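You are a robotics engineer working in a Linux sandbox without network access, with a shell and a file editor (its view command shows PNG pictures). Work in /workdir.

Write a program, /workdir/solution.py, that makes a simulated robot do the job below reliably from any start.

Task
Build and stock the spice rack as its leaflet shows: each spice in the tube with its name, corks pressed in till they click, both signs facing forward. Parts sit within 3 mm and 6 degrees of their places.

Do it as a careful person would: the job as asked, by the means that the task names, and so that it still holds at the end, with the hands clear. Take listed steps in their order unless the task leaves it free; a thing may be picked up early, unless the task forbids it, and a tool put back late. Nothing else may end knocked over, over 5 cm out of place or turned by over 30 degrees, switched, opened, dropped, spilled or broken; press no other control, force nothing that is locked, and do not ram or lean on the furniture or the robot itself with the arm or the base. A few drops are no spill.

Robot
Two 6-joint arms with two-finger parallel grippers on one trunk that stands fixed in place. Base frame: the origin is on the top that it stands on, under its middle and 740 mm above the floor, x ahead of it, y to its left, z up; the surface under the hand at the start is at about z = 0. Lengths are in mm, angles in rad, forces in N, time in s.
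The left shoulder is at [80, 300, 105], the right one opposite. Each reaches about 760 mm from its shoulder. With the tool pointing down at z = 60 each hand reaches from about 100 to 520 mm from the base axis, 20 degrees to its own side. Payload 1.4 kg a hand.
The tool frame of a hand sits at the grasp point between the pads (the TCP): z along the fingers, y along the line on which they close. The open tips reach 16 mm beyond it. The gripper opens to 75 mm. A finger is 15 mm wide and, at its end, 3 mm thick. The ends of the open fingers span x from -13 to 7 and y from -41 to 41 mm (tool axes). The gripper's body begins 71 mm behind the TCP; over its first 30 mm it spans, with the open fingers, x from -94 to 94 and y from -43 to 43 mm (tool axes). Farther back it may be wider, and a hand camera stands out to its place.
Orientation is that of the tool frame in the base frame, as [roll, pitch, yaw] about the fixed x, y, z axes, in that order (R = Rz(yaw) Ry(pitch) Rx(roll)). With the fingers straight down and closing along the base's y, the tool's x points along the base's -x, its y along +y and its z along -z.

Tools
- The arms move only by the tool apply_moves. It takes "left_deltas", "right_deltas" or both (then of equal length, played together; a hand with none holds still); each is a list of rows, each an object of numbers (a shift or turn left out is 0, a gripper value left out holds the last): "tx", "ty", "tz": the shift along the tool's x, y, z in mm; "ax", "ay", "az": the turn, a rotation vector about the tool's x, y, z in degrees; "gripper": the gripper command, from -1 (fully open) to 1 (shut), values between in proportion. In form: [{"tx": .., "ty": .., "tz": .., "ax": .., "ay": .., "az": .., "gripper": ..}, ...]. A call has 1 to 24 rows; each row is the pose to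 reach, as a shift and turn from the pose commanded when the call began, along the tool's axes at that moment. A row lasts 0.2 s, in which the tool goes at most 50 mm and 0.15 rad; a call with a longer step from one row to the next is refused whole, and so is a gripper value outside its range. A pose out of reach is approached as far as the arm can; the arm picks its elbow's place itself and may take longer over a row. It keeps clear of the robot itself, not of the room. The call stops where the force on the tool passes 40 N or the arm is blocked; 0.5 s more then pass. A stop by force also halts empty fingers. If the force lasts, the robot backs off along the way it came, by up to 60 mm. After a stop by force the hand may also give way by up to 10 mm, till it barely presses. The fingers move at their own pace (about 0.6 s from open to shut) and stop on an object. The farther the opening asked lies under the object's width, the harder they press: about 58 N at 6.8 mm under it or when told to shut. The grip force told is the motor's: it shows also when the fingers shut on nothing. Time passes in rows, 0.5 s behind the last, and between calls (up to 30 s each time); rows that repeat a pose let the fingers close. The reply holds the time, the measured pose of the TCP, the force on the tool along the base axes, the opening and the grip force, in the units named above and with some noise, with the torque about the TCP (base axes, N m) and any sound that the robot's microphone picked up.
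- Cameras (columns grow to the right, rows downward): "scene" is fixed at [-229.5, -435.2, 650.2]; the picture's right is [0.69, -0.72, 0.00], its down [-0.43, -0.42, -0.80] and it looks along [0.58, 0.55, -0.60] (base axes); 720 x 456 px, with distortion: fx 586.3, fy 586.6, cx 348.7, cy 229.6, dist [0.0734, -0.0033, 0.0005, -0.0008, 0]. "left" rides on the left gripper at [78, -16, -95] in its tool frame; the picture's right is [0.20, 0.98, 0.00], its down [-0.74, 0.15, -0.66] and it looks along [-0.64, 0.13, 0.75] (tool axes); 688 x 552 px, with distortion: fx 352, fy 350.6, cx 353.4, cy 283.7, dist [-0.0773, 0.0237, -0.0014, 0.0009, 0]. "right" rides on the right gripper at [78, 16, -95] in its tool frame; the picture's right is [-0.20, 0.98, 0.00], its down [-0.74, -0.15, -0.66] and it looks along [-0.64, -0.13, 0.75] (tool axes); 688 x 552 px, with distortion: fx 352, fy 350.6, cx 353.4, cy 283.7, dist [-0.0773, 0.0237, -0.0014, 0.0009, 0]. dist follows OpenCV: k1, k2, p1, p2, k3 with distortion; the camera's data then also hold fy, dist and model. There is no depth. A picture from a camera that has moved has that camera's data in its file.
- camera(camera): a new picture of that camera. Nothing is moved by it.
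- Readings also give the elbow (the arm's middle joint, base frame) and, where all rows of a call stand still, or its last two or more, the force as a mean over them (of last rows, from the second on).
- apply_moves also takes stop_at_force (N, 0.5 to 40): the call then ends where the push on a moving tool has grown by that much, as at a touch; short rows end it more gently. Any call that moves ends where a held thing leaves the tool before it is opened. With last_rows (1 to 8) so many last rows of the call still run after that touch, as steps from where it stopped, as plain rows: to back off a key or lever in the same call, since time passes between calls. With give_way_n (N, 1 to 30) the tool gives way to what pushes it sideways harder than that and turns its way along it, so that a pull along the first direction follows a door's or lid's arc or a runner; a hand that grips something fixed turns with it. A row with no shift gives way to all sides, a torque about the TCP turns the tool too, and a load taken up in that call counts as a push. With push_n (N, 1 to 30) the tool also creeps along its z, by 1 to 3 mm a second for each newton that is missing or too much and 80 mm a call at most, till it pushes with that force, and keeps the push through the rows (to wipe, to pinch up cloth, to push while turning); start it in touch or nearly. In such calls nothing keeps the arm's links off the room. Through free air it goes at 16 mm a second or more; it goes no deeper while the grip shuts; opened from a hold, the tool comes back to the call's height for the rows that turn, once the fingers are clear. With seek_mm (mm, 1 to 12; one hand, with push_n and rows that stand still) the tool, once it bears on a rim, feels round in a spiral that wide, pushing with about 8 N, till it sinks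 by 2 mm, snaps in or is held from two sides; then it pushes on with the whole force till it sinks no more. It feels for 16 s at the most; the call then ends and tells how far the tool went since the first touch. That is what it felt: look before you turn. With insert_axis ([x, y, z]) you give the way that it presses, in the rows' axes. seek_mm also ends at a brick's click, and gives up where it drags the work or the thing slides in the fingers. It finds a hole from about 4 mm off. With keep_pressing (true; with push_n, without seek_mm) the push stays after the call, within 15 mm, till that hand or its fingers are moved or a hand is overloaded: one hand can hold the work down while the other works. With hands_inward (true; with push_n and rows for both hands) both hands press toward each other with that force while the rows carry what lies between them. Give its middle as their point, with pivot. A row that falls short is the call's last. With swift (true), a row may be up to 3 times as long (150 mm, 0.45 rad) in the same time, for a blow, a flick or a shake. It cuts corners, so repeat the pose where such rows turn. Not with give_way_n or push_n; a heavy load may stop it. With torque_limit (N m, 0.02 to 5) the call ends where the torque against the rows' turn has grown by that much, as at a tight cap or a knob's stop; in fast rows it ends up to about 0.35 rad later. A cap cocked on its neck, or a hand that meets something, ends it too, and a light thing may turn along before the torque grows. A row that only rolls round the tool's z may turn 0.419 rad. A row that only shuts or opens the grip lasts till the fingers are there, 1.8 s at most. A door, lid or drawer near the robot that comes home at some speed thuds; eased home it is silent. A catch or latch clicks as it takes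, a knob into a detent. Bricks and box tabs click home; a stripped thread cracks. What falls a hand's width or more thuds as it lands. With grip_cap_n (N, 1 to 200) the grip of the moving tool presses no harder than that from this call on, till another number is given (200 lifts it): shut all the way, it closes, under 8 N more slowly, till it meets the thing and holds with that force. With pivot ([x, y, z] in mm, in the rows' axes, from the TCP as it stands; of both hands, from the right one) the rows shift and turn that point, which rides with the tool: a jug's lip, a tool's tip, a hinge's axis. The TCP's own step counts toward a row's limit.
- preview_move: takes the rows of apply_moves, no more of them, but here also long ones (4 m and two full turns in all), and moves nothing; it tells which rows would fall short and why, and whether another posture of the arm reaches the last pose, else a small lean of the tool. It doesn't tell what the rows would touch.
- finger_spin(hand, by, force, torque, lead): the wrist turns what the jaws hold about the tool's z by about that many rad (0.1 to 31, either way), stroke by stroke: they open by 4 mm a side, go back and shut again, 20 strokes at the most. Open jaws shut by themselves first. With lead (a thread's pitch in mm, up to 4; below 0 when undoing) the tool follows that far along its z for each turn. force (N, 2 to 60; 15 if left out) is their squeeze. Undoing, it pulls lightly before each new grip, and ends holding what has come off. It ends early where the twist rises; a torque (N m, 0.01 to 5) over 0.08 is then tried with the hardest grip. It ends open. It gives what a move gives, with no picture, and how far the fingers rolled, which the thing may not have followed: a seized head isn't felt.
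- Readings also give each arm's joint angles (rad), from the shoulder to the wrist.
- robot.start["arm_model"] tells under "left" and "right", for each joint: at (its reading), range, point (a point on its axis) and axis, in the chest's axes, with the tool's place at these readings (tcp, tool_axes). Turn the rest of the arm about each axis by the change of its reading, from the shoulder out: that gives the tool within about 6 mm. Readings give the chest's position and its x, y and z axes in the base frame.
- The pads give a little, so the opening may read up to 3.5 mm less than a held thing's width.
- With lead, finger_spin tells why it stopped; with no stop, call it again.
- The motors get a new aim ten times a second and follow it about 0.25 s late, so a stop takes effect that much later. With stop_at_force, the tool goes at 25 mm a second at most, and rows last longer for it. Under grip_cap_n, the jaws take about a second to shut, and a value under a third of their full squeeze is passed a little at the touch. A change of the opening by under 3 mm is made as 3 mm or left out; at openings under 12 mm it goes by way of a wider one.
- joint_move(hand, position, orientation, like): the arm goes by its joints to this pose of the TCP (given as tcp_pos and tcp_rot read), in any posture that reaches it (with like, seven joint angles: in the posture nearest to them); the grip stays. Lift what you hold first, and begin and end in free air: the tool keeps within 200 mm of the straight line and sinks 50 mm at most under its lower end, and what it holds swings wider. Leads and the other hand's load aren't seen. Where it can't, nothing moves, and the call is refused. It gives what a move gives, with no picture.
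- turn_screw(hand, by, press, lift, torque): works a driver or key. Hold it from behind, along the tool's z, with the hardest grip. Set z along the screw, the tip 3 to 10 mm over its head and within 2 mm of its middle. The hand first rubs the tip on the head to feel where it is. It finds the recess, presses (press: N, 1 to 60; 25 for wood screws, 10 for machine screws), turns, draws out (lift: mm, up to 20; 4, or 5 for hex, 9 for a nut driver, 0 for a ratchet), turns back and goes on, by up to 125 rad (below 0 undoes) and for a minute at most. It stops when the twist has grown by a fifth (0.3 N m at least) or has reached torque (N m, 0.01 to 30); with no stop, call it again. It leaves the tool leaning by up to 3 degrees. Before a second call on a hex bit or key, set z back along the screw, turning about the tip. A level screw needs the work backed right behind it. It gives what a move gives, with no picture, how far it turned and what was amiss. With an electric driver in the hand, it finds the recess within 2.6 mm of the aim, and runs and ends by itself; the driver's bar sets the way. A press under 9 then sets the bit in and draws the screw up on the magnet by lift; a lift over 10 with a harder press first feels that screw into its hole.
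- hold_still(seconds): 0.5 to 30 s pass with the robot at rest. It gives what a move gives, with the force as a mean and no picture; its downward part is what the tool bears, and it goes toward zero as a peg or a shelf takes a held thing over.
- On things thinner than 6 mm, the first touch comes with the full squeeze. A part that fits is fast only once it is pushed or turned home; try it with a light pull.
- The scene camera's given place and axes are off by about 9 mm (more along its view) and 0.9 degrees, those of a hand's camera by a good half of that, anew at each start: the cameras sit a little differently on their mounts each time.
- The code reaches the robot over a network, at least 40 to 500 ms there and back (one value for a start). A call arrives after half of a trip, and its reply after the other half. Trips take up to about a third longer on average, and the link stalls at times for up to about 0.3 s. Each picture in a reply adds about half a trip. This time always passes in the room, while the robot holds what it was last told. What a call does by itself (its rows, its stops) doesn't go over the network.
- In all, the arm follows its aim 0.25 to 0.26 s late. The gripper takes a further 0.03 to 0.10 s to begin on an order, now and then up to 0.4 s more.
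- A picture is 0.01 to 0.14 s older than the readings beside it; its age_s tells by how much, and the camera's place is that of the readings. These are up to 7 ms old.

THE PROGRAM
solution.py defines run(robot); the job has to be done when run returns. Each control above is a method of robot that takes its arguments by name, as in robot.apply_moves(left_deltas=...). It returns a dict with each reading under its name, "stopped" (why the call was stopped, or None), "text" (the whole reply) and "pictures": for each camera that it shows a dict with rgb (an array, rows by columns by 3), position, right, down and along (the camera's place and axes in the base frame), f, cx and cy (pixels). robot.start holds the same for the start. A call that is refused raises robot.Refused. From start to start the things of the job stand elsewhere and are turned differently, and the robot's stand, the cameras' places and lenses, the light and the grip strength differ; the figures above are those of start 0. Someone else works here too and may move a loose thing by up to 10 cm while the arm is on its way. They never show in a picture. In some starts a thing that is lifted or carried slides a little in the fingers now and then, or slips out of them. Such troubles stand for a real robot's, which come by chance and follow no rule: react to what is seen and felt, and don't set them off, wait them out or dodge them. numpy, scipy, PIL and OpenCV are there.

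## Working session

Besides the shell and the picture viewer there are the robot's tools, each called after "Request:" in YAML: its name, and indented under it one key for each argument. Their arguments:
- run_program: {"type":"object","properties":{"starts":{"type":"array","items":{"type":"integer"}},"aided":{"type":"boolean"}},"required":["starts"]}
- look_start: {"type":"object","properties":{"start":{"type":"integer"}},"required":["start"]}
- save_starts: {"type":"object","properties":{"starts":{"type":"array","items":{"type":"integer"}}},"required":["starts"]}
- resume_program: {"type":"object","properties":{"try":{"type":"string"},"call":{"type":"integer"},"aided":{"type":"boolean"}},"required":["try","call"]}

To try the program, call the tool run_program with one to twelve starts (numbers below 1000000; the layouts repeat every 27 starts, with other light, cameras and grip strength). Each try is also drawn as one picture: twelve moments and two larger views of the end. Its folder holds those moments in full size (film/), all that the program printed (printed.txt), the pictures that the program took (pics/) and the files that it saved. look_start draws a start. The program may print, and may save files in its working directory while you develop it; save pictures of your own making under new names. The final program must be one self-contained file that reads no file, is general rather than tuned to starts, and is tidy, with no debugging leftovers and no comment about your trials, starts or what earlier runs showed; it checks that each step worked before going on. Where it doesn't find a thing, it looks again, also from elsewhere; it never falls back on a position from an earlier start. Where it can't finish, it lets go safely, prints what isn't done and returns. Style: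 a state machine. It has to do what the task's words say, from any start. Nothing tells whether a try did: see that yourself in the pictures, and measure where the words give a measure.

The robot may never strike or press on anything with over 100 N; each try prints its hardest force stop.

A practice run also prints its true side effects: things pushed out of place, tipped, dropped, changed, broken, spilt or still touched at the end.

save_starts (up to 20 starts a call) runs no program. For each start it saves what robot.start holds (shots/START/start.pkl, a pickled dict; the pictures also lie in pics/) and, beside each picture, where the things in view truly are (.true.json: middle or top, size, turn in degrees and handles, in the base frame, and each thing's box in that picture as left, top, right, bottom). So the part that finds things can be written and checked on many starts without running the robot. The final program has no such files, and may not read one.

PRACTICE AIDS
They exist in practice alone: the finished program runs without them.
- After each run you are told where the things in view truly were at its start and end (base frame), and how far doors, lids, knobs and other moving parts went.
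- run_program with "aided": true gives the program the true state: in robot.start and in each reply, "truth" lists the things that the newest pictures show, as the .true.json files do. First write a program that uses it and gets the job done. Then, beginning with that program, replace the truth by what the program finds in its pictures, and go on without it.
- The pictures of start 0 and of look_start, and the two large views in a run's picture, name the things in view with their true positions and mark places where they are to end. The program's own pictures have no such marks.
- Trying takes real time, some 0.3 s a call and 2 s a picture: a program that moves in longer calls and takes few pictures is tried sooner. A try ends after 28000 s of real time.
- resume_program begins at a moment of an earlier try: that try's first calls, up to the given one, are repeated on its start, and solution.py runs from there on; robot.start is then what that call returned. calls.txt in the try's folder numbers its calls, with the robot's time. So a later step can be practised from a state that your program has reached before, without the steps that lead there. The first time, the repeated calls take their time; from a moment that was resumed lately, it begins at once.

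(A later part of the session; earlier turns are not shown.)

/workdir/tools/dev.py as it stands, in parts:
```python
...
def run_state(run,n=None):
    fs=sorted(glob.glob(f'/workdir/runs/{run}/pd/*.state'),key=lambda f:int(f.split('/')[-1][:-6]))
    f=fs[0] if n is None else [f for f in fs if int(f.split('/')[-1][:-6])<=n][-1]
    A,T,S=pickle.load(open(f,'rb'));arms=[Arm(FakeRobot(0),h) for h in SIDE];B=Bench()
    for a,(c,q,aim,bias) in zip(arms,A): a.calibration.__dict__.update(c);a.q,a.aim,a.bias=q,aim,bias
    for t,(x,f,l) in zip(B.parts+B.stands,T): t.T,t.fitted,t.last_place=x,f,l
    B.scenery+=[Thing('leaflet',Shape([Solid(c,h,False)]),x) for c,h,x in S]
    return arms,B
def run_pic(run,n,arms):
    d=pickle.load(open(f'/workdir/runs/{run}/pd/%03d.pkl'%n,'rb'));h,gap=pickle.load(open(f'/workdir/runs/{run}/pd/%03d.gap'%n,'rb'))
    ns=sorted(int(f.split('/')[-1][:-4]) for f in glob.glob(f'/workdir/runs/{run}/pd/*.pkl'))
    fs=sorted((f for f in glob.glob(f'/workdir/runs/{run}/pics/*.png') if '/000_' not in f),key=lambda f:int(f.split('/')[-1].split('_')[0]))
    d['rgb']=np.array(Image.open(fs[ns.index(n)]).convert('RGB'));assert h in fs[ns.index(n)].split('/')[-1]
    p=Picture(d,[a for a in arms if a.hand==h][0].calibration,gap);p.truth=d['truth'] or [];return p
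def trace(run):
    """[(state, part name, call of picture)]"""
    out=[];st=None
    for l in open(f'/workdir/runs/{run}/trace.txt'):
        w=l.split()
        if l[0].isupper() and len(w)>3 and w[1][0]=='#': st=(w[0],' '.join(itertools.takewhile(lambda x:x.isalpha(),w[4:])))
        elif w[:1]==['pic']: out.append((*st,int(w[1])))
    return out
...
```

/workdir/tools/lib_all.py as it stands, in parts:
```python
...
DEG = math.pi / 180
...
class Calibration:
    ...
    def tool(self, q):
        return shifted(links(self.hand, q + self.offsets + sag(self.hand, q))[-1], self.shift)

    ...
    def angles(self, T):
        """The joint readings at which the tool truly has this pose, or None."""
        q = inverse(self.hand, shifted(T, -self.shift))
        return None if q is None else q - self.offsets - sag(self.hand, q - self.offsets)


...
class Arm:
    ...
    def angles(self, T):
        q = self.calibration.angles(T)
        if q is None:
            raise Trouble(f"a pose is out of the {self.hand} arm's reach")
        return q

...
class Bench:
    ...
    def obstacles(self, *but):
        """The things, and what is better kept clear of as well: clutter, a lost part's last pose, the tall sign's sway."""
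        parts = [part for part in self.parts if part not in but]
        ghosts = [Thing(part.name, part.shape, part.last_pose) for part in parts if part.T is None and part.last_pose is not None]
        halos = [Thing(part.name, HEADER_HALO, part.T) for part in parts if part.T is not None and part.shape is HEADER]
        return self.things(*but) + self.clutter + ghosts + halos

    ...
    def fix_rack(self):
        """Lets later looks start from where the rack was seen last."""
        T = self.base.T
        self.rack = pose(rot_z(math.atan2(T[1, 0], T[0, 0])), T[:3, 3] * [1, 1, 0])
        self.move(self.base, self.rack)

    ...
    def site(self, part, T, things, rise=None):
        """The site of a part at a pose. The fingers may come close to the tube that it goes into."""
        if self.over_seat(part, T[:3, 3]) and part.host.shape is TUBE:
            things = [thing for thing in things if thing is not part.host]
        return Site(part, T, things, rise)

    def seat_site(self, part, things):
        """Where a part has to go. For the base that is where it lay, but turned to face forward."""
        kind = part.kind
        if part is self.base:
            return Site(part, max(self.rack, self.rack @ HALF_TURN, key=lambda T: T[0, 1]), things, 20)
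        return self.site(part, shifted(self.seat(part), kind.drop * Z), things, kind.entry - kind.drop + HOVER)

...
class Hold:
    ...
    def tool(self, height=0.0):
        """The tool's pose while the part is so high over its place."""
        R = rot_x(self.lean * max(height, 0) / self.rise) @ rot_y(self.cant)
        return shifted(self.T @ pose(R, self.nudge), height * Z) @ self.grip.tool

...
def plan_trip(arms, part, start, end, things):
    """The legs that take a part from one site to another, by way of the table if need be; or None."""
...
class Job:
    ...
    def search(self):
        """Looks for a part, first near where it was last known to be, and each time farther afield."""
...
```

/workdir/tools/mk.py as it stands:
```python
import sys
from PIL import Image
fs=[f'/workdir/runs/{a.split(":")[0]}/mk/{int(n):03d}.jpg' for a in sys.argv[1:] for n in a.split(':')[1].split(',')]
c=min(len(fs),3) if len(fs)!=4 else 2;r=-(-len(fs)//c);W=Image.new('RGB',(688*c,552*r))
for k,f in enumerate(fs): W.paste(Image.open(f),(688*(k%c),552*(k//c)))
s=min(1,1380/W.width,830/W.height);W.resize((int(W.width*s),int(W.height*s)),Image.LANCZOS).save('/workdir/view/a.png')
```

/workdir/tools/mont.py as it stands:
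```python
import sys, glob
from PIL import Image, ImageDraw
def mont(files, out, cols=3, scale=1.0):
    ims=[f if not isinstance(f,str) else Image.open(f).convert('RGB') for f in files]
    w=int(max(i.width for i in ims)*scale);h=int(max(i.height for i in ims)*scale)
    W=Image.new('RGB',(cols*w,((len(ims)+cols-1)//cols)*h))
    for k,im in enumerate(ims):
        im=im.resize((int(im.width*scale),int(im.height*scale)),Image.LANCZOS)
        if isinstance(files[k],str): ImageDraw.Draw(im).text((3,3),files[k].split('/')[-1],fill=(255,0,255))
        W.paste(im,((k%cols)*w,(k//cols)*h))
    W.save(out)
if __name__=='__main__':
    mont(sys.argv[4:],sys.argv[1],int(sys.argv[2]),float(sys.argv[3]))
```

```bash
cd /workdir && grep -v -E "   pic" runs/026_start90/trace.txt | awk '/price sign/{f=1} f' | sed -n '1,200p' | grep -n "" | awk -F: '$1>28 && $1<95' | cut -c1-170; cat tools/dev.py | head -120
```

```text
29:    spot         sup 0.68 n 119 [ 1.2 -0.3  2.1 -0.2 -0.   1.7] w2.5
30:GRASP #102 t256 r436 right upright
31:    spot         sup 0.68 n 116 [ 0.6 -0.   0.3 -0.1 -0.3 -0.6] w1.5
32:   gap 11.2
33:    look_at_grip sup 0.64 n  53 [-0.5 -0.1 -0.3 -0.2  0.  -0.1] w2.5
34:CARRY #111 t276 r445 right upright
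35:AIM #112 t280 r447 right upright 0
36:    look_at_grip sup 0.59 n  53 [ 0.1 -0.  -0.4 -0.2  0.1 -0.2] w2.5
37:    locate_holder sup 0.86 n 224 [ 0.  -0.3  1.6 -0.1  0.2  0.1] w2.5
38:    look_at_grip sup 0.57 n  53 [ 0.1  0.  -0.3 -0.1  0.1  0. ] w2.5
39:    locate_holder sup 0.85 n 219 [-0.1 -0.7  1.7 -0.1  0.2  0.1] w2.5
40:   sink 5.0 True [ 0.5 -0.   5.7 -0.1 -0.1  0. ] [0. 0.]
41:   sink -2 True [ 1.  -0.3  0.8 -0.2 -0.1 -0. ] [0. 0.]
42:    look_at_grip sup 0.69 n  47 [-0.3  0.  -0.   0.2  0.   0.1] w2.5
43:    locate_holder sup 0.85 n 191 [-0.4 -1.4  1.9 -0.1  0.2 -0. ] w2.5
44:   pressed [ 0.3 -0.7  1.2 -0.5 -0.1 -0.2]
45:RELEASE #123 t325 r480 right upright
46:CHECK #125 t330 r482 right upright
47:    locate_holder sup 0.74 n 408 [ 0.1  0.4  1.6 -0.1  0.1  0.1] w2.5
48:    judge:right upright sup 0.70 n 118 [ 0.5  0.3  0.7  0.8 -0.4  0. ] w1
49:   plan top rail l6(6.5,0.6) cpu68
50:REACH #129 t330 r488 top rail [172.6 274.5   0.4]
51:    spot         sup 0.84 n 129 [ 1.1 -1.4  2.4 -0.1  0.1  0.2] w2.5
52:GRASP #132 t341 r491 top rail
53:    spot         sup 0.80 n 142 [-0.5 -0.5  0.1  0.   0.  -0.1] w1.5
54:   gap 47.2
55:    look_at_grip sup 0.76 n 125 [-1.  -0.   0.5  0.1  0.1 -0.2] w2.5
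56:CARRY #145 t383 r507 top rail
57:AIM #146 t388 r510 top rail 0
58:    look_at_grip sup 0.75 n 125 [-0.  -0.   0.1  0.  -0.1 -0.1] w2.5
59:    locate_holder sup 0.79 n  41 [-0.9  0.3 -0.  -0.   0.  -0.2] w2.5
60:    look_at_grip sup 0.76 n 125 [ 0.1 -0.2 -0.4  0.1  0.3 -0.2] w2.5
61:    locate_holder sup 0.89 n  30 [-0.1  0.   0.3 -0.   0.  -0.2] w2.5
62:   sink 6.0 True [ 0.2 -0.1  6.5  0.1 -0.1 -0.1] [0. 0.]
63:   sink -2 True [ 0.1 -0.2  0.7  0.1 -0.1 -0.2] [0. 0.]
64:    look_at_grip sup 0.82 n 125 [-0.2  0.2  0.2 -0.  -0.3  0.2] w2.5
65:    locate_holder sup 0.79 n  38 [-0.3  0.1 -0.1 -0.   0.  -0.2] w2.5
66:   pressed [-0.1 -0.4  1.2 -0.4  0.2 -0.3]
67:RELEASE #158 t438 r542 top rail
68:CHECK #160 t442 r543 top rail
69:    locate_holder sup 0.81 n 209 [-0.6 -0.3  1.6 -0.2 -0.2 -0.2] w2.5
70:    judge:top rail sup 0.83 n 142 [-0.1 -0.   0.2  0.2  0.   0. ] w1
71:   plan red tube l21(0.5,3.0) cpu73
72:REACH #161 t442 r548 red tube [142.1 442.    0.4]
73:   follow lag [-1.8  0.  -1.5  1.3 -0.8 -1.9]
74:    spot         sup 0.75 n 201 [-1.1 -0.4  0.8  0.   0.4  0. ] w2.5
75:GRASP #165 t456 r554 red tube
76:   follow lag [-2.  -0.1 -1.3  1.1 -1.  -2.1]
77:   follow lag [-1.4 -0.6 -1.2  1.2 -0.7 -1.5]
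78:    spot         sup 0.78 n 201 [0.3 0.1 0.5 0.1 0.1 0. ] w1.5
79:   gap 26.6
80:   follow lag [-1.6 -0.3 -0.7  0.9 -0.7 -1.4]
81:    look_at_grip sup 0.81 n 158 [-0.1  0.   0.5 -0.2 -0.2  0.1] w2.5
82:CARRY #177 t492 r568 red tube
83:   follow lag [-1.2  0.4 -1.8  0.7 -1.2 -0.6]
84:AIM #179 t500 r573 red tube 0
85:    look_at_grip sup 0.80 n 158 [ 0.1 -0.1 -0.2 -0.   0.1  0. ] w2.5
86:    locate_holder sup 0.82 n 211 [-0.1  1.6 -0.2 -0.1  0.1  0. ] w2.5
87:    look_at_grip sup 0.79 n 157 [-0.1 -0.   0.1 -0.   0.1  0. ] w2.5
88:    locate_holder sup 0.79 n 230 [ 0.3  1.3  0.1 -0.   0.  -0. ] w2.5
89:   sink 66.0 True [-0.4 -0.2 67.5 -0.   0.  -0.2] [0. 0.]
90:   sink -2 True [-0.2  0.6  0.3 -0.2 -0.1  0. ] [0. 0.]
91:    look_at_grip sup 0.75 n  73 [-0.1  0.1 -0.3  0.1  0.2 -0. ] w2.5
92:    locate_holder sup 0.73 n 327 [ 0.3  1.4  0.2 -0.4 -0.1  0.1] w2.5
93:   pressed [-1.1  0.6  1.  -0.4  0.   0. ]
94:RELEASE #199 t595 r642 red tube
import sys,pickle,glob,time,warnings,os
sys.path.insert(0,'/workdir/tools')
from lib_all import *
import lib_all
from PIL import Image
from mont import mont
np.set_printoptions(precision=2,suppress=True,linewidth=170)
def load(run): return pickle.load(open(f'/workdir/runs/{run}/log.pkl','rb'))
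def tcp(r,h): return pose(Rotation.from_euler('xyz',r[h+'_tcp_rot']).as_matrix(), r[h+'_tcp_pos'])
def shots(run):
    out=[];last=None
    for tag,r in load(run):
        if 'left_tcp_pos' in r: last=r
        for c,p in r['pictures'].items(): out.append((c,p,last,r))
    return out
def truth(run):
    d={}
    for tag,r in load(run):
        for t in r.get('truth',[]) or []: d[(t['name'],tuple(t['centre']))]=t
    return list(d.values())
RUNS=sorted((r.split('/')[-1] for r in glob.glob('/workdir/runs/006_*')),key=lambda r:int(r.split('start')[1]))
def calibrated(run,verbose=False):
    S=shots(run);cal={}
    f=f'/workdir/runs/{run}/cal.pkl'
    if os.path.exists(f) and not verbose:
        cal,b,Ts=pickle.load(open(f,'rb'))
        b.pictures=[Picture(s[1],cal[s[0]],s[2][s[0]+'_finger_gap']) for s in S[9:] if s[0]!='scene']
        for p,T in zip(b.pictures,Ts): p.T=T
        return cal,b
    for h in SIDE:
        M=[untwist(inv(tcp(s[2],h))@told_pose(s[1])) for s in S if s[0]==h];cal[h]=Calibration(h,twist(np.mean(M,0)))
        t=time.time();sup=fit_mount(cal[h],[Picture(s[1],cal[h],s[2][h+'_finger_gap']) for s in S[3:9] if s[0]==h])
        if verbose>1: print(run,h,'%.2f %.1fs'%(sup,time.time()-t),untwist(inv(cal[h].told_mount)@cal[h].mount)*[1,1,1,57.3,57.3,57.3])
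    P=[Picture(s[1],cal[s[0]],s[2][s[0]+'_finger_gap']) for s in S[9:] if s[0]!='scene']
    t=time.time();b=Bundle(P);t1=time.time();b.solve((30,20,10,6,3,2,1,.7));b.mark_table();b.solve((3,1.5,.7))
    from types import SimpleNamespace as NS
    flats=[]
    for name,shape in (('rack base',BASE),('top rail',RAIL)):
        T=true_pose([t for t in things(run) if t['name']==name][0]);sp=np.array([5,5,3,.5*DEG,.5*DEG,1*DEG])
        V=[view_of(p,shape,T,sp) for p in P];V=[v for v in V if len(v[1])>100];x=search_edges(V,6,(8,4,4),200)*sp
        flats.append(NS(shape=shape,T=slid(T,x[[0,1,5]])))
    b.solve((3,3,2,2,1.5,1,1,.7,.7,.7),flats)
    if verbose:
        pts=b.points[b.sure()];tb=pts[(abs(pts[:,2])<7)&(pts[:,1]>330)]
        print('  %.1f+%.1fs'%(t1-t,time.time()-t1),len(b.points),len(pts),'inl %.2f'%(b.miss<1).mean(),'min/pic',np.sort(np.bincount(b.seen_in,b.miss<1))[:3],'nudge %.2f'%b.x[30:].std(),'table',len(tb),np.percentile(tb[:,2],[25,50,75]) if len(tb) else 0)
        for k in (0,1): print('    ',(b.x[15*k:15*k+15]*ARM_SPREAD*([57.3]*6+[1]*6+[57.3]*3)).round(1))
    b.pictures=None;pickle.dump((cal,b,[p.T for p in P]),open(f,'wb'));b.pictures=P
    return cal,b
LAY=pickle.load(open('/workdir/view/layouts.pkl','rb'))
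def things(run):
    d={}
    for t in LAY[int(run.split('start')[1])%27]+truth(run):
        if 'size' in t: d[(t['name'],tuple(t['centre']))]=t
    return list(d.values())
def virtual(p,c,size,n=400):
    z=unit(c-p.T[:3,3]);x=unit(np.cross(z,Z));y=np.cross(z,x)
    g=np.linspace(-size,size,n);P=c+g[None,:,None]*x+g[:,None,None]*y
    uv=p.project(P).astype(np.float32);im=cv2.remap(p.rgb,uv[...,0],uv[...,1],cv2.INTER_CUBIC)
    def to(Q):
        d=Q-p.T[:3,3];d=d/(d@z)[...,None]*norm(c-p.T[:3,3]);return np.stack([d@x,d@y],-1)/size*(n-1)/2+(n-1)/2
    return im,to
def true_pose(t):
    return pose(rot_z(t['yaw']*DEG),[t['centre'][0],t['centre'][1],t['foot_top_z'][0]])
def view_of(p,shape,T,spread):
    e=shape.outline(apply(inv(T),p.T[:3,3]));e=e[p.shows(p.project(apply(T,e[:,:3])))]
    C=inv(p.T)@T
    return p,e,lambda x:C@twist(x*spread)
def draw(im,uv,col=(0,255,0),k=1):
    for u,v in uv: cv2.circle(im,(int(round(((u+.5)*k-.5)*16)),int(round(((v+.5)*k-.5)*16))),12,col,-1,cv2.LINE_AA,4)
def ang(r,h='left'):
    q=np.array(r[h+'_joint angles']);sg=-SIDE[h];return np.array([sg*q[0],q[1],q[3],q[4],sg*(q[5]-math.pi/2),sg*q[6]])
def rectify(p,F,ext,res):
    xs=np.arange(ext[0],ext[1],res);ys=np.arange(ext[3],ext[2],-res);P=apply(F,np.stack([*np.meshgrid(xs,ys),np.zeros((len(ys),len(xs)))],-1))
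    uv=p.project(P).astype(np.float32);im=cv2.remap(p.rgb,uv[...,0],uv[...,1],cv2.INTER_CUBIC).astype(np.float32);im[~p.shows(uv)]=np.nan;return im
def ruled(im,ext,res,step=10):
    im=np.nan_to_num(im).astype(np.uint8).copy()
    for x in np.arange(np.ceil(ext[0]/step)*step,ext[1],step):
        u=int(round((x-ext[0])/res));cv2.putText(im,'%d'%x,(u-8,12),0,0.35,(0,0,255))
        for y in np.arange(np.ceil(ext[2]/step)*step,ext[3],step):
            v=int(round((ext[3]-y)/res));cv2.circle(im,(u,v),1,(0,255,255),-1)
            if x<ext[0]+step: cv2.putText(im,'%d'%y,(2,v+3),0,0.35,(0,0,255))
    return Image.fromarray(im)
warnings.simplefilter('ignore')
from types import SimpleNamespace as NS
NAMES={'rack base':'rack base','rack upright':'upright','top rail':'rail','red-labelled tube':'red tube','blue-labelled tube':'blue tube','green-labelled tube':'green tube','long cinnamon bark':'cinnamon','vanilla pod bundle':'vanilla','lemongrass stalk':'lemongrass','cork stopper':'cork','header sign':'header sign','price sign':'price sign'}
def is_named(p,t): return t['name'] in NAMES and (p.name.startswith('cork') if t['name']=='cork stopper' else p.name.endswith(NAMES[t['name']]) and not p.name.startswith('cork'))
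def world_from_truth(th):
    parts=kit()
    for t in th:
        for p in parts:
            if p.T is None and is_named(p,t): p.T=true_pose(t);break
    P={p.name:p for p in parts};st=[]
    st.append(Thing('card stand',CARD_STAND,P['header sign'].T@pose(None,(0,-69,-5))))
    for n,y in (('vanilla',0),('cinnamon',-90)):
        if P[n].T is not None: st.append(Thing('filling stand',FILLING_STAND,P[n].T@pose(None,(-30,y,-5))));break
    return parts[0],parts[1:],st
class FakeRobot:
    def __init__(self,s): self.start=pickle.load(open(f'/workdir/shots/{s}/start.pkl','rb'))
def leaflets_for(s):
    run=f'006_start{s}'
    if run in RUNS:
        cal,b=calibrated(run);base,parts,st=world_from_truth(things(run));return find_leaflets(b.points[b.sure()],[t for t in [base]+parts+st if t.T is not None])
    base=[t for t in LAY[s] if t['name']=='rack base'][0]
    R=np.c_[-Y,[.866,0,-.5],[.5,0,.866]]
    return [Thing('leaflet',Shape([box(1400,12,0,330,0,5)],[]),pose(R,[max(base['centre'][0]+95,480),100,0]))]
def layout(s):
    rb=FakeRobot(s);arms=[Arm(rb,h) for h in SIDE];base,parts,st=world_from_truth(things(f'006_start{s}') if f'006_start{s}' in RUNS else LAY[s])
    if base.T[1,0]>0: base.T=base.T@pose(rot_z(math.pi))
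    return arms,base,parts,list(fixtures())+st+leaflets_for(s)+[base]
def unpack(o):
    return {**o,'pictures':{c:{**p,'rgb':cv2.imdecode(p['rgb'],1)} for c,p in o.get('pictures',{}).items()}}
SURV={int(r.split('start')[1])%27:r.split('/')[-1] for r in glob.glob('/workdir/runs/006_*')+glob.glob('/workdir/runs/011_*')+glob.glob('/workdir/runs/012_*')}
def raw_survey(s):
    """arms with mounts, survey pictures (uncalibrated), truth"""
    run=SURV[s];arms={h:Arm(FakeRobot(s),h) for h in SIDE};tr=list(LAY[s])
    if run[:3]=='006':
        S=[(x[0],x[1],x[2]) for x in shots(run)[3:] if x[0]!='scene'];tr+=truth(run)
    else:
        S=[];last=None
        for n,k,o in load(run)[1]:
```

```bash
cd /workdir && grep -v -E "   pic" runs/026_start90/trace.txt | awk '/plan header sign/{f=1} f' | head -48 | cut -c1-150; sed -n '120,200p' tools/dev.py | cut -c1-260
```

```text
   plan header sign r59(1.5,1.1) cpu115
REACH #513 t1713 r1345 header sign [452.5  64.8   7.4]
   follow lag [-2.3 -0.  -0.9  0.4 -1.6 -1.5]
    locate_holder sup 0.84 n  83 [-2.7  1.  -0.5  0.  -0.2 -0.3] w2.5
   lean spo 0.3
    spot_sign    sup 0.87 n  82 [-0.1 -0.1 -0.1  0.2  0.1 -0. ] w1
GRASP #518 t1728 r1351 header sign
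    locate_holder sup 0.82 n  65 [ 1.3  0.7  1.1  0.  -0.1 -0.2] w2.5
   lean spo 0.2
    spot_sign    sup 0.82 n  65 [-0.2 -0.1  0.1  0.1 -0.   0. ] w1
   gap 2.1
    look_at_grip sup 0.91 n  37 [-0.1 -0.1  0.1 -0.1  0.  -0.2] w2.5
CARRY #527 t1749 r1362 header sign
AIM #528 t1754 r1365 header sign 0
    look_at_grip sup 0.85 n  37 [-0.1 -0.1  0.1  0.  -0.1 -0. ] w2.5
    locate_holder sup 0.78 n  43 [ 3.5  9.   2.5  0.   0.  -0.9] w7
  TROUBLE the right arm is too far from where it should be
RECOVER #529 t1754 r1367 header sign
   gap 2.1
REPLAN #532 t1758 r1369 header sign
   plan header sign r60(0.0,2.3) cpu117
CARRY #532 t1758 r1369 header sign
AIM #533 t1760 r1371 header sign 0
    look_at_grip sup 0.85 n  34 [-0.1 -0.   0.1  0.  -0.1  0. ] w2.5
    locate_holder sup 0.97 n   3 [-0.3  0.1 -0.  -0.  -0.  -0. ] w2.5
  TROUBLE the right arm is too far from where it should be
RECOVER #534 t1760 r1372 header sign
   gap 2.1
REPLAN #537 t1764 r1374 header sign
   plan header sign r59(0.0,1.1) cpu117
CARRY #537 t1764 r1374 header sign
AIM #538 t1767 r1377 header sign 0
    look_at_grip sup 0.86 n  39 [-0.1 -0.   0.1 -0.  -0.  -0. ] w2.5
    locate_holder sup 0.73 n  44 [ 3.3  9.   1.7 -0.   0.  -0.9] w7
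    look_at_grip sup 0.87 n  38 [-0.2  0.   0.1 -0.  -0.  -0.1] w2.5
    locate_holder sup 0.78 n  36 [ 3.4 10.1  2.6 -0.   0.  -0.8] w7
REPLAN #543 t1784 r1395 header sign
   plan header sign r59(0.0,2.3) cpu118
CARRY #543 t1784 r1395 header sign
AIM #544 t1787 r1398 header sign 0
    look_at_grip sup 0.86 n  31 [-0.1 -0.1  0.   0.1 -0.   0.1] w2.5
    locate_holder sup 0.80 n   9 [-0.1  0.3  0.1 -0.   0.   0. ] w2.5
  TROUBLE the right arm is too far from where it should be
RECOVER #545 t1787 r1399 header sign
   gap 2.1
REPLAN #548 t1791 r1401 header sign
   plan header sign r59(0.0,2.3) cpu118
CARRY #548 t1791 r1401 header sign
        for n,k,o in load(run)[1]:
            if 'left_tcp_pos' in o: last=o
            if n=='camera': S.append((k['camera'],unpack(o)['pictures'][k['camera']],last));tr+=o.get('truth',[])
    for h,a in arms.items():
        F=[x for x in S if x[0]==h][:3]
        a.calibration=Calibration(h,twist(np.mean([untwist(inv(tcp(x[2],h))@told_pose(x[1])) for x in F],0)))
        a.sup=fit_mount(a.calibration,[Picture(x[1],a.calibration,x[2][h+'_finger_gap']) for x in F])
    P=[Picture(x[1],arms[x[0]].calibration,x[2][x[0]+'_finger_gap']) for x in S[6:]]
    return list(arms.values()),P,list({(t['name'],tuple(t['centre'])):t for t in tr if 'size' in t}.values())
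def slim(P):
    for p in P: p.clear=None
def fat(P):
    for p in P: p.__dict__.pop('smooth',None)
def surveyed(s):
    arms,P,B,tr,pts=pickle.load(open(f'/workdir/view/sv{s}.pkl','rb'));fat(P)
    N=Bench()
    for a,b in zip(N.parts+N.stands,B): a.T=b
    N.scenery+=find_leaflets(pts,N.things())
    return arms,P,N,tr
def off(p,tr,T=None):
    T=p.T if T is None else T
    c=[true_pose(t) for t in tr if is_named(p,t)]
    if T is None or not c: return np.full(3,np.nan)
    return min((T[:3,3]-x[:3,3] for x in c),key=norm)
def layout2(s):
    arms,P,B,tr=surveyed(s);f=f'/workdir/view/cl{s}.pkl'
    for a in arms: a.barred=[];a.shunned=[];a.calibration=Calibration(a.hand,np.eye(4))
    base,parts,st=world_from_truth(tr)
    for p,q in zip(B.parts,[base]+parts):
        if p.step in (4,6): p.T=q.T
    if not os.path.exists(f):
        B.map_clutter(Overview(P,TABLE_LOW,TABLE_HIGH));pickle.dump(B.clutter,open(f,'wb'))
    B.clutter=pickle.load(open(f,'rb'))
    return arms,P,B,tr
def why(arm,T,way,gap,things):
    qs=[arm.calibration.angles(P) for P in (T,shifted(T,way))]
    if any(q is None for q in qs): return 'reach'
    r=np.min([np.minimum(q-JOINT_LOW,JOINT_HIGH-q) for q in qs],0)/DEG
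    if r.min()<1.5: return 'j%d:%d'%(r.argmin()+1,r.min())
    if min(q[2] for q in qs)<.48: return 'stretch'
    Ps=[Posture(arm,q,gap) for q in np.linspace(*qs,4)]
    if min(p.berth for p in Ps)<-4: return 'berth'
    c=min((min(p.clearance([t]) for p in Ps),t.name[:6]) for t in things);return '%s:%.0f'%c[::-1]
def diag(arm,part,site):
    for g in part.kind.grips:
        for T in site.poses:
            G=T@g.tool;w=why(arm,G,site.rise*Z,g.width,site.things)
            if w[0]!='j' and w!='reach': print(' ',g.tool[:3,3].round(),g.tool[:3,2].round(1),g.tool[:3,1].round(),'%.1f'%g.cost,w,[(e.round()[[0,2]].tolist(),why(arm,G,G[:3,:3]@e,g.width+12,site.things)) for e in g.exits])
def run_state(run,n=None):
    fs=sorted(glob.glob(f'/workdir/runs/{run}/pd/*.state'),key=lambda f:int(f.split('/')[-1][:-6]))
    f=fs[0] if n is None else [f for f in fs if int(f.split('/')[-1][:-6])<=n][-1]
    A,T,S=pickle.load(open(f,'rb'));arms=[Arm(FakeRobot(0),h) for h in SIDE];B=Bench()
    for a,(c,q,aim,bias) in zip(arms,A): a.calibration.__dict__.update(c);a.q,a.aim,a.bias=q,aim,bias
    for t,(x,f,l) in zip(B.parts+B.stands,T): t.T,t.fitted,t.last_place=x,f,l
    B.scenery+=[Thing('leaflet',Shape([Solid(c,h,False)]),x) for c,h,x in S]
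    return arms,B
def run_pic(run,n,arms):
    d=pickle.load(open(f'/workdir/runs/{run}/pd/%03d.pkl'%n,'rb'));h,gap=pickle.load(open(f'/workdir/runs/{run}/pd/%03d.gap'%n,'rb'))
    ns=sorted(int(f.split('/')[-1][:-4]) for f in glob.glob(f'/workdir/runs/{run}/pd/*.pkl'))
    fs=sorted((f for f in glob.glob(f'/workdir/runs/{run}/pics/*.png') if '/000_' not in f),key=lambda f:int(f.split('/')[-1].split('_')[0]))
    d['rgb']=np.array(Image.open(fs[ns.index(n)]).convert('RGB'));assert h in fs[ns.index(n)].split('/')[-1]
    p=Picture(d,[a for a in arms if a.hand==h][0].calibration,gap);p.truth=d['truth'] or [];return p
def trace(run):
    """[(state, part name, call of picture)]"""
    out=[];st=None
    for l in open(f'/workdir/runs/{run}/trace.txt'):
        w=l.split()
        if l[0].isupper() and len(w)>3 and w[1][0]=='#': st=(w[0],' '.join(itertools.takewhile(lambda x:x.isalpha(),w[4:])))
        elif w[:1]==['pic']: out.append((*st,int(w[1])))
    return out
def run_survey(run):
    """arms with mounts and the uncalibrated survey pictures of a dev run"""
    D=f'/workdir/runs/{run}';ns=sorted(int(f.split('/')[-1][:-4]) for f in glob.glob(D+'/pd/*.pkl'))
    fs=sorted((f for f in glob.glob(D+'/pics/*.png') if '/000_' not in f),key=lambda f:int(f.split('/')[-1].split('_')[0]))
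    arms={h:Arm(FakeRobot(0),h) for h in SIDE};S=[];tr=[]
    for n,f in list(zip(ns,fs)):
        d=pickle.load(open(D+'/pd/%03d.pkl'%n,'rb'));d['rgb']=np.array(Image.open(f).convert('RGB'));h='left' if 'left' in f.split('/')[-1] else 'right'
        g=pickle.load(open(D+'/pd/%03d.gap'%n,'rb'))[1] if os.path.exists(D+'/pd/%03d.gap'%n) else None
        S.append((h,d,g));tr+=d['truth'] or []
        if sum(s[2] is not None for s in S)==24: break
    for h,a in arms.items():
```

View /workdir/runs/026_start90/film.png

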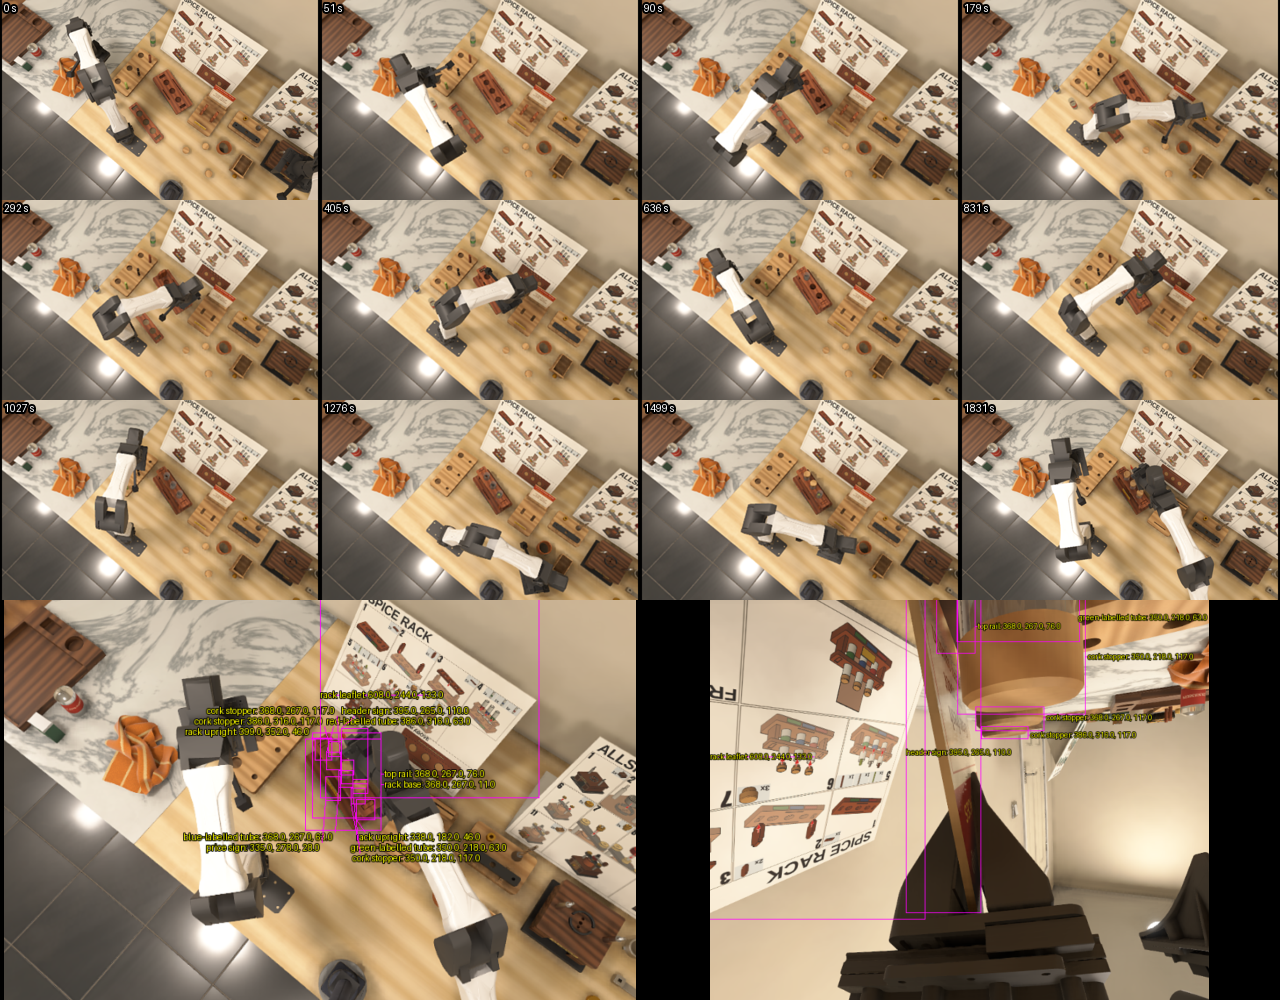

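```bash
cd /workdir && python tools/mk.py 026_start90:528,533,538,544 && cat > /tmp/a.py <<'EOF'
from dev import *
run='026_start90'
arms,B=run_state(run,520);B.fix_rack()
for n in (528,533,538,544,549):
    try: p=run_pic(run,n+1 if not os.path.exists(f'/workdir/runs/{run}/pd/%03d.gap'%n) else n,arms)
    except Exception as e: print(n,e);continue
    print(n,np.degrees(p.q),arms[1].calibration.tool(p.q)[:3,3])
print(B.base.T)
part=B.parts[-1];th=B.obstacles(part)
legs=plan_trip(arms,part,B.site(part,part.T,th),B.seat_site(part,th),th)
h=legs[0].place
for c in (0,6,-6,3,-3):
  h.cant=c*DEG
  for z in (0,10,19):
    q=h.arm.calibration.angles(h.tool(z));print(c,z,None if q is None else np.degrees(q))
EOF
tools/py /tmp/a.py; grep "pic 5[2-4]" runs/026_start90/trace.txt | tr '\n' ' '
```

```text
0 [((507.0), 30, (-80.0), (383.0))]
1 [((485.0), 30, (-40.0), (431.0)), ((502.0), 30, (-426.0), (-166.0))]
2 [((537.0), 30, (-21.0), (476.0)), ((501.0), 30, (-430.0), (-167.0))]
3 [((506.0), 30, (410.0), (668.0)), ((506.0), 30, (-408.0), (33.0)), ((527.0), 31, (216.0), (575.0))]
6 [((503.0), 31, (351.0), (712.0)), ((503.0), 31, (-408.0), (34.0)), ((532.0), 30, (248.0), (524.0))]
9 [((504.0), 30, (14.0), (367.0)), ((504.0), 30, (-384.0), (-60.0)), ((497.0), 30, (263.0), (500.0))]
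11 [((504.0), 30, (-409.0), (-60.0)), ((537.0), 30, (52.0), (531.0))]
13 [((500.0), 30, (-143.0), (348.0))]
16 [((452.0), 31, (-384.0), (91.0)), ((435.0), 31, (331.0), (719.0))]
19 [((489.0), 30, (-79.0), (407.0)), ((489.0), 30, (-405.0), (-264.0))]
21 [((517.0), 30, (-57.0), (384.0))]
23 [((504.0), 31, (-399.0), (41.0)), ((473.0), 30, (336.0), (731.0))]
100
   pic 522    pic 527    pic 529    pic 534    pic 539    pic 543    pic 545 Traceback (most recent call last):
  File "/workdir/tools/mk.py", line 5, in <module>
    for k,f in enumerate(fs): W.paste(Image.open(f),(688*(k%c),552*(k//c)))
                                      ~~~~~~~~~~^^^
    fp = builtins.open(filename, "rb")
FileNotFoundError: [Errno 2] No such file or directory: '/workdir/runs/026_start90/mk/528.jpg'
Traceback (most recent call last):
  File "/tmp/a.py", line 12, in <module>
    A=[stroke_cost(a,p.T@g.tool,42,g.opening,oth) for g in p.kind.grips];B=[stroke_cost(a,base.T@p.seat@g.tool,21,13,oth) for g in p.kind.grips]
       ~~~~~~~~~~~^^^^^^^^^^^^^^^^^^^^^^^^^^^^^^^
  File "/workdir/tools/lib_all.py", line 1830, in stroke_cost
    q = inverse(arm.hand, P)
  File "/workdir/tools/lib_all.py", line 148, in inverse
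    w = T[:3, 3] - T[:3, :3] @ TOOL - shoulder(hand)
        ~^^^^^^^
TypeError: 'int' object is not subscriptable
```

```bash
cd /workdir && cat > /tmp/a.py <<'EOF'
from dev import *
run='026_start90'
arms,B=run_state(run,520);B.fix_rack()
for n in (529,534,539,543,545):
    p=run_pic(run,n,arms)
    print(n,np.degrees(p.q),arms[1].calibration.tool(p.q)[:3,3])
print(B.base.T)
part=B.parts[-1];th=B.obstacles(part)
legs=plan_trip(arms,part,B.site(part,part.T,th),B.seat_site(part,th),th)
h=legs[0].place
for c in (0,6,-6,3,-3):
  h.cant=c*DEG
  for z in (0,19):
    q=h.arm.calibration.angles(h.tool(z));print(c,z,None if q is None else np.degrees(q))
EOF
tools/py /tmp/a.py; python tools/mk.py 026_start90:529,534,539,543
```

```text
529 [ 55.79  53.64  33.96  34.85 -11.5   -8.49] [401.19 254.42 171.38]
534 [ 58.42  52.47  37.48  31.57  -5.96 -10.75] [392.59 264.27 167.47]
539 [ 55.83  50.77  39.74  31.42 -11.35  -8.66] [399.44 251.73 171.1 ]
543 [ 55.63  44.05  56.4   15.55 -11.72  -6.71] [399.56 252.31 170.45]
545 [ 58.61  52.45  37.2   31.53  -5.79 -10.55] [391.26 265.7  169.86]
[[ -0.33   0.94   0.   370.04]
 [ -0.94  -0.33   0.   268.07]
 [  0.     0.     1.     0.  ]
 [  0.     0.     0.     1.  ]]
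0 0 [ 55.69  50.73  44.71  26.7  -11.62  -8.81]
0 19 [ 55.69  52.59  36.88  32.68 -11.62  -8.81]
6 0 [ 54.87  40.9   66.89   8.31 -13.13  -7.66]
6 19 [ 54.87  40.75  62.83  12.52 -13.13  -7.66]
-6 0 None
-6 19 None
3 0 [ 55.28  45.02  57.27  16.84 -12.38  -8.27]
3 19 [ 55.28  45.48  52.15  21.51 -12.38  -8.27]
-3 0 [ 56.08  64.56  15.85  44.75 -10.85  -9.3 ]
-3 19 None
```

View /workdir/view/a.png

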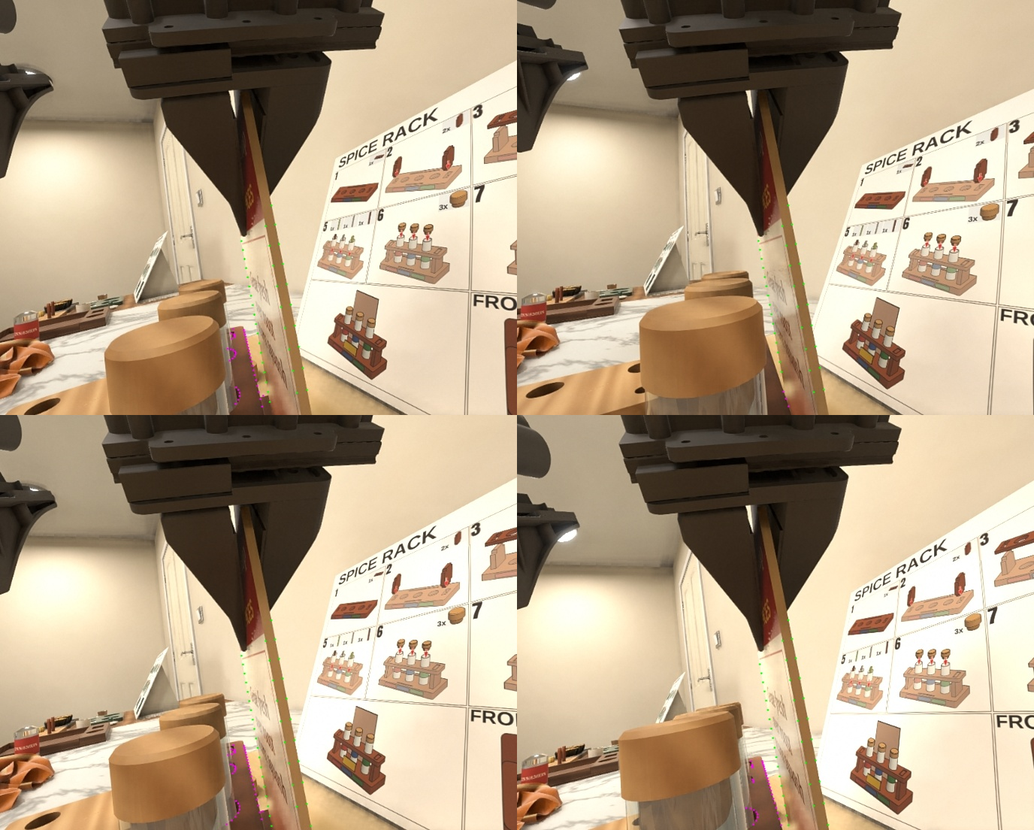

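```bash
cd /workdir && for r in runs/024_* runs/026_*; do python - $r <<'EOF'
import sys,re
r=sys.argv[1];L=open(r+'/trace.txt').read().split('\n')
for name in('price sign','header sign'):
    pl=[l.split('sign ')[1].split(' cpu')[0] for l in L if l.startswith('   plan '+name)]
    st=None;ns=[]
    for l in L:
        if l[:1].isupper(): st=l
        elif st and st.startswith('AIM') and name in st and 'locate_holder' in l: ns.append(re.search(r'n +(\d+)',l)[1])
    print(r[5:] if name[0]=='p' else '   ',name[:3],pl[:1],ns[:4],sum(l.startswith('AIM') and name in l for l in L),end='')
print()
EOF
done
```

```text
024_start57 pri ['l49(3.4,3.3)'] ['354', '366', '306'] 1    hea ['l40(4.4,1.5)|l0(2.3,5.6)'] ['138', '138', '164'] 1
024_start59 pri ['l49(3.1,5.2)'] [] 0    hea [] [] 0
024_start61 pri ['r49(3.3,3.6)'] ['377', '347', '348', '351'] 4    hea ['r50(3.8,1.1)'] ['28', '29', '35', '30'] 2
024_start63 pri [] [] 0    hea [] [] 0
024_start65 pri ['l40(3.4,4.8)'] ['409', '444', '342', '327'] 2    hea ['r69(1.5,7.4)'] ['22', '72', '79'] 1
024_start69 pri ['r50(3.2,3.6)'] ['352', '343', '300'] 1    hea ['l59(0.5,1.0)'] ['45', '49', '82'] 1
024_start70 pri [] [] 0    hea [] [] 0
024_start72 pri ['l49(2.7,3.2)'] ['372', '371', '358', '367'] 4    hea ['l0(3.5,4.3)'] ['131', '131', '142', '134'] 4
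024_start73 pri ['l50(3.5,3.4)'] ['377', '353', '357', '357'] 8    hea ['r49(1.9,1.0)'] ['39', '51', '49', '34'] 2
024_start74 pri ['l49(3.0,3.4)'] ['366', '373', '321'] 1    hea ['l30(1.9,4.0)'] ['147', '163', '155'] 1
024_start77 pri ['l49(3.1,3.2)'] ['355', '362', '351', '361'] 3    hea ['l0(3.7,3.5)'] ['115', '102', '110', '115'] 2
024_start80 pri ['r50(3.5,3.8)'] ['379', '364', '386', '360'] 2    hea ['r50(4.3,0.9)'] ['42', '46', '58'] 1
026_start104 pri ['l49(3.5,3.2)'] ['376', '362', '300'] 1    hea ['l0(3.6,3.5)'] ['132', '127', '99'] 1
026_start81 pri ['r49(3.3,3.5)'] ['385', '350', '350', '346'] 2    hea ['r60(3.8,1.0)'] ['16', '21', '57'] 1
026_start82 pri ['r50(3.4,3.5)'] ['361', '357', '316'] 1    hea ['l39(0.9,1.9)'] ['78', '71', '61'] 1
026_start83 pri ['r49(3.4,3.5)'] ['375', '349', '356', '350'] 12    hea ['l39(1.7,2.0)'] ['39', '56', '47', '54'] 2
026_start85 pri [] [] 0    hea [] [] 0
026_start86 pri ['l49(3.1,3.3)'] ['369', '362', '305'] 1    hea ['l10(2.8,5.4)'] ['67', '76', '74'] 1
026_start87 pri ['l49(3.1,3.5)'] ['378', '365', '356', '365'] 2    hea ['l9(3.0,1.9)|l29(1.5,2.5)'] ['71', '82', '93'] 1
026_start89 pri ['r49(3.4,3.7)'] ['355', '363', '316'] 1    hea ['r50(2.0,0.9)'] ['36', '47', '62'] 1
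026_start90 pri ['l50(3.4,3.3)'] ['369', '366', '317'] 1    hea ['r59(1.5,1.1)'] ['43', '3', '44', '36'] 12
026_start91 pri ['l49(3.6,3.2)'] ['328', '370', '360', '374'] 4    hea ['r59(1.6,0.8)'] ['38', '49', '41', '45'] 2
026_start93 pri ['l50(3.4,3.5)'] ['374', '364', '290'] 1    hea ['r49(1.7,1.5)'] ['35', '29', '41'] 1
026_start97 pri [] [] 0    hea [] [] 0
```

```bash
cd /workdir && grep -v -E "   pic|follow lag|look_at_grip|locate_holder" runs/026_start97/trace.txt | awk '/plan cork of the red/{f=1} f' | grep -v -E "^   sink|^   sway|^AIM|^CARRY|^RELEASE|pressed|judge" | cut -c1-190 | head -110
```

```text
   plan cork of the red tube NONE cpu219
   plan cork of the blue tube l13(1.3,0.4) cpu222
REACH #366 t1072 r1164 cork of the blue tube [171.5 214.2   0.8]
    spot         sup 0.78 n 153 [ 0.3 -1.3  2.9  0.   0.2  0. ] w2.5
GRASP #370 t1178 r1168 cork of the blue tube
    spot         sup 0.81 n 156 [-0.1 -0.5  0.2  0.   0.2  0. ] w1.5
   gap 27.9
    tube_sway    sup 0.64 n  56 [ 0.   0.1  0.  -0.6 -0.   0. ] w0.5
    tube_sway    sup 0.63 n  53 [ 0.   0.1  0.  -0.6 -0.   0. ] w0.5
   heard 390 snap 26
CHECK #393 t1252 r1223 cork of the blue tube
   short preview_move 395 l short: row 6 (row 6: the arm would meet the robot's body; short by 28.0 mm and 0.209 rad; no clear posture reaches the last po
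   plan cork of the red tube NONE cpu264
   plan cork of the green tube l13(0.6,0.6) cpu266
REACH #397 t1252 r1300 cork of the green tube [111.8  99.5   0.5]
    spot         sup 0.78 n 153 [ 1.1 -0.6  3.1  0.1  0.2  0. ] w2.5
GRASP #401 t1298 r1304 cork of the green tube
    spot         sup 0.78 n 156 [ 0.5 -0.2  1.1 -0.   0.2  0. ] w1.5
   gap 28.2
    tube_sway    sup 0.65 n  58 [-0.   0.2  0.  -0.8 -0.   0. ] w0.5
    tube_sway    sup 0.62 n  50 [-0.   0.2  0.  -0.7 -0.1  0. ] w0.5
   heard 422 snap 26
CHECK #425 t1378 r1358 cork of the green tube
   plan cork of the red tube NONE cpu273
SEARCH #426 t1378 r1368 cork of the red tube
   sightings cork of the red tube 54@129,352,1(-29,-72)
   plan cork of the red tube NONE cpu285
SEARCH #439 t1408 r1398 cork of the red tube
   sightings cork of the red tube 55@129,352,1(-30,-75)
   plan cork of the red tube NONE cpu296
SEARCH #454 t1452 r1440 cork of the red tube
   sightings cork of the red tube 49@129,351,1(-30,-75)
   plan cork of the red tube NONE cpu308
SEARCH #469 t1495 r1472 cork of the red tube
   sightings cork of the red tube 45@321,-186,14(-39,-75)
   plan cork of the red tube r14(0.8,0.8)|l62(0.8,1.6) cpu335
REACH #484 t1541 r1519 cork of the red tube [ 321.5 -187.    14.9]
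   STOPPED 486 stopped in row 20 (right hand): the force on the tool passed its limit at 40 N (the readings are from after the stop); the commanded pose is now the measured one
  TROUBLE the right arm didn't get through: stopped in row 20 (right hand): the force on the tool passed its limit at 40 N (the readings are from after the stop); the commanded pose is now t
RECOVER #486 t1584 r1547 cork of the red tube
   plan cork of the red tube r14(0.8,0.8)|l62(0.8,1.6) cpu371
REACH #487 t1585 r1567 cork of the red tube [ 321.5 -187.    14.9]
    spot         sup 0.26 n 140 [ 1.8  0.7  0.8 -0.  -0.  -4.3] w2.5
  TROUBLE the cork of the red tube isn't where it was
RECOVER #490 t1607 r1574 cork of the red tube
SEARCH #490 t1607 r1574 cork of the red tube
   sightings cork of the red tube 36@346,-16,0(-35,-81)
   plan cork of the red tube l14(0.2,0.3) cpu384
REACH #504 t1641 r1601 cork of the red tube [346.8 -16.7  -0.4]
    spot         sup 0.31 n 154 [ 9.9  1.5  9.1 -0.1  0.   0. ] w2.5
  TROUBLE the cork of the red tube isn't where it was
RECOVER #508 t1663 r1612 cork of the red tube
SEARCH #508 t1663 r1612 cork of the red tube
   sightings cork of the red tube 45@376,-217,15(-35,-68)
   plan cork of the red tube l62(3.8,1.2) cpu399
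REACH #522 t1691 r1638 cork of the red tube [ 376.1 -217.3   15.1]
   STOPPED 526 stopped in row 16 (left hand): the force on the tool passed its limit at 40 N (the readings are from after the stop); the commanded pose is now the measured one
  TROUBLE the left arm didn't get through: stopped in row 16 (left hand): the force on the tool passed its limit at 40 N (the readings are from after the stop); the commanded pose is now the
RECOVER #526 t1742 r1689 cork of the red tube
   plan cork of the red tube l62(3.8,1.2) cpu437
REACH #527 t1743 r1692 cork of the red tube [ 376.1 -217.3   15.1]
    spot         sup 0.42 n 132 [ 1.3  3.6 -1.6  0.  -0.  -9.1] w2.5
GRASP #530 t1771 r1724 cork of the red tube
  TROUBLE something is in the left arm's way
RECOVER #535 t1792 r1734 cork of the red tube
GIVE_UP #537 t1795 r1736 cork of the red tube
END t1806 r1741 cpu460 mem374 calls539
```

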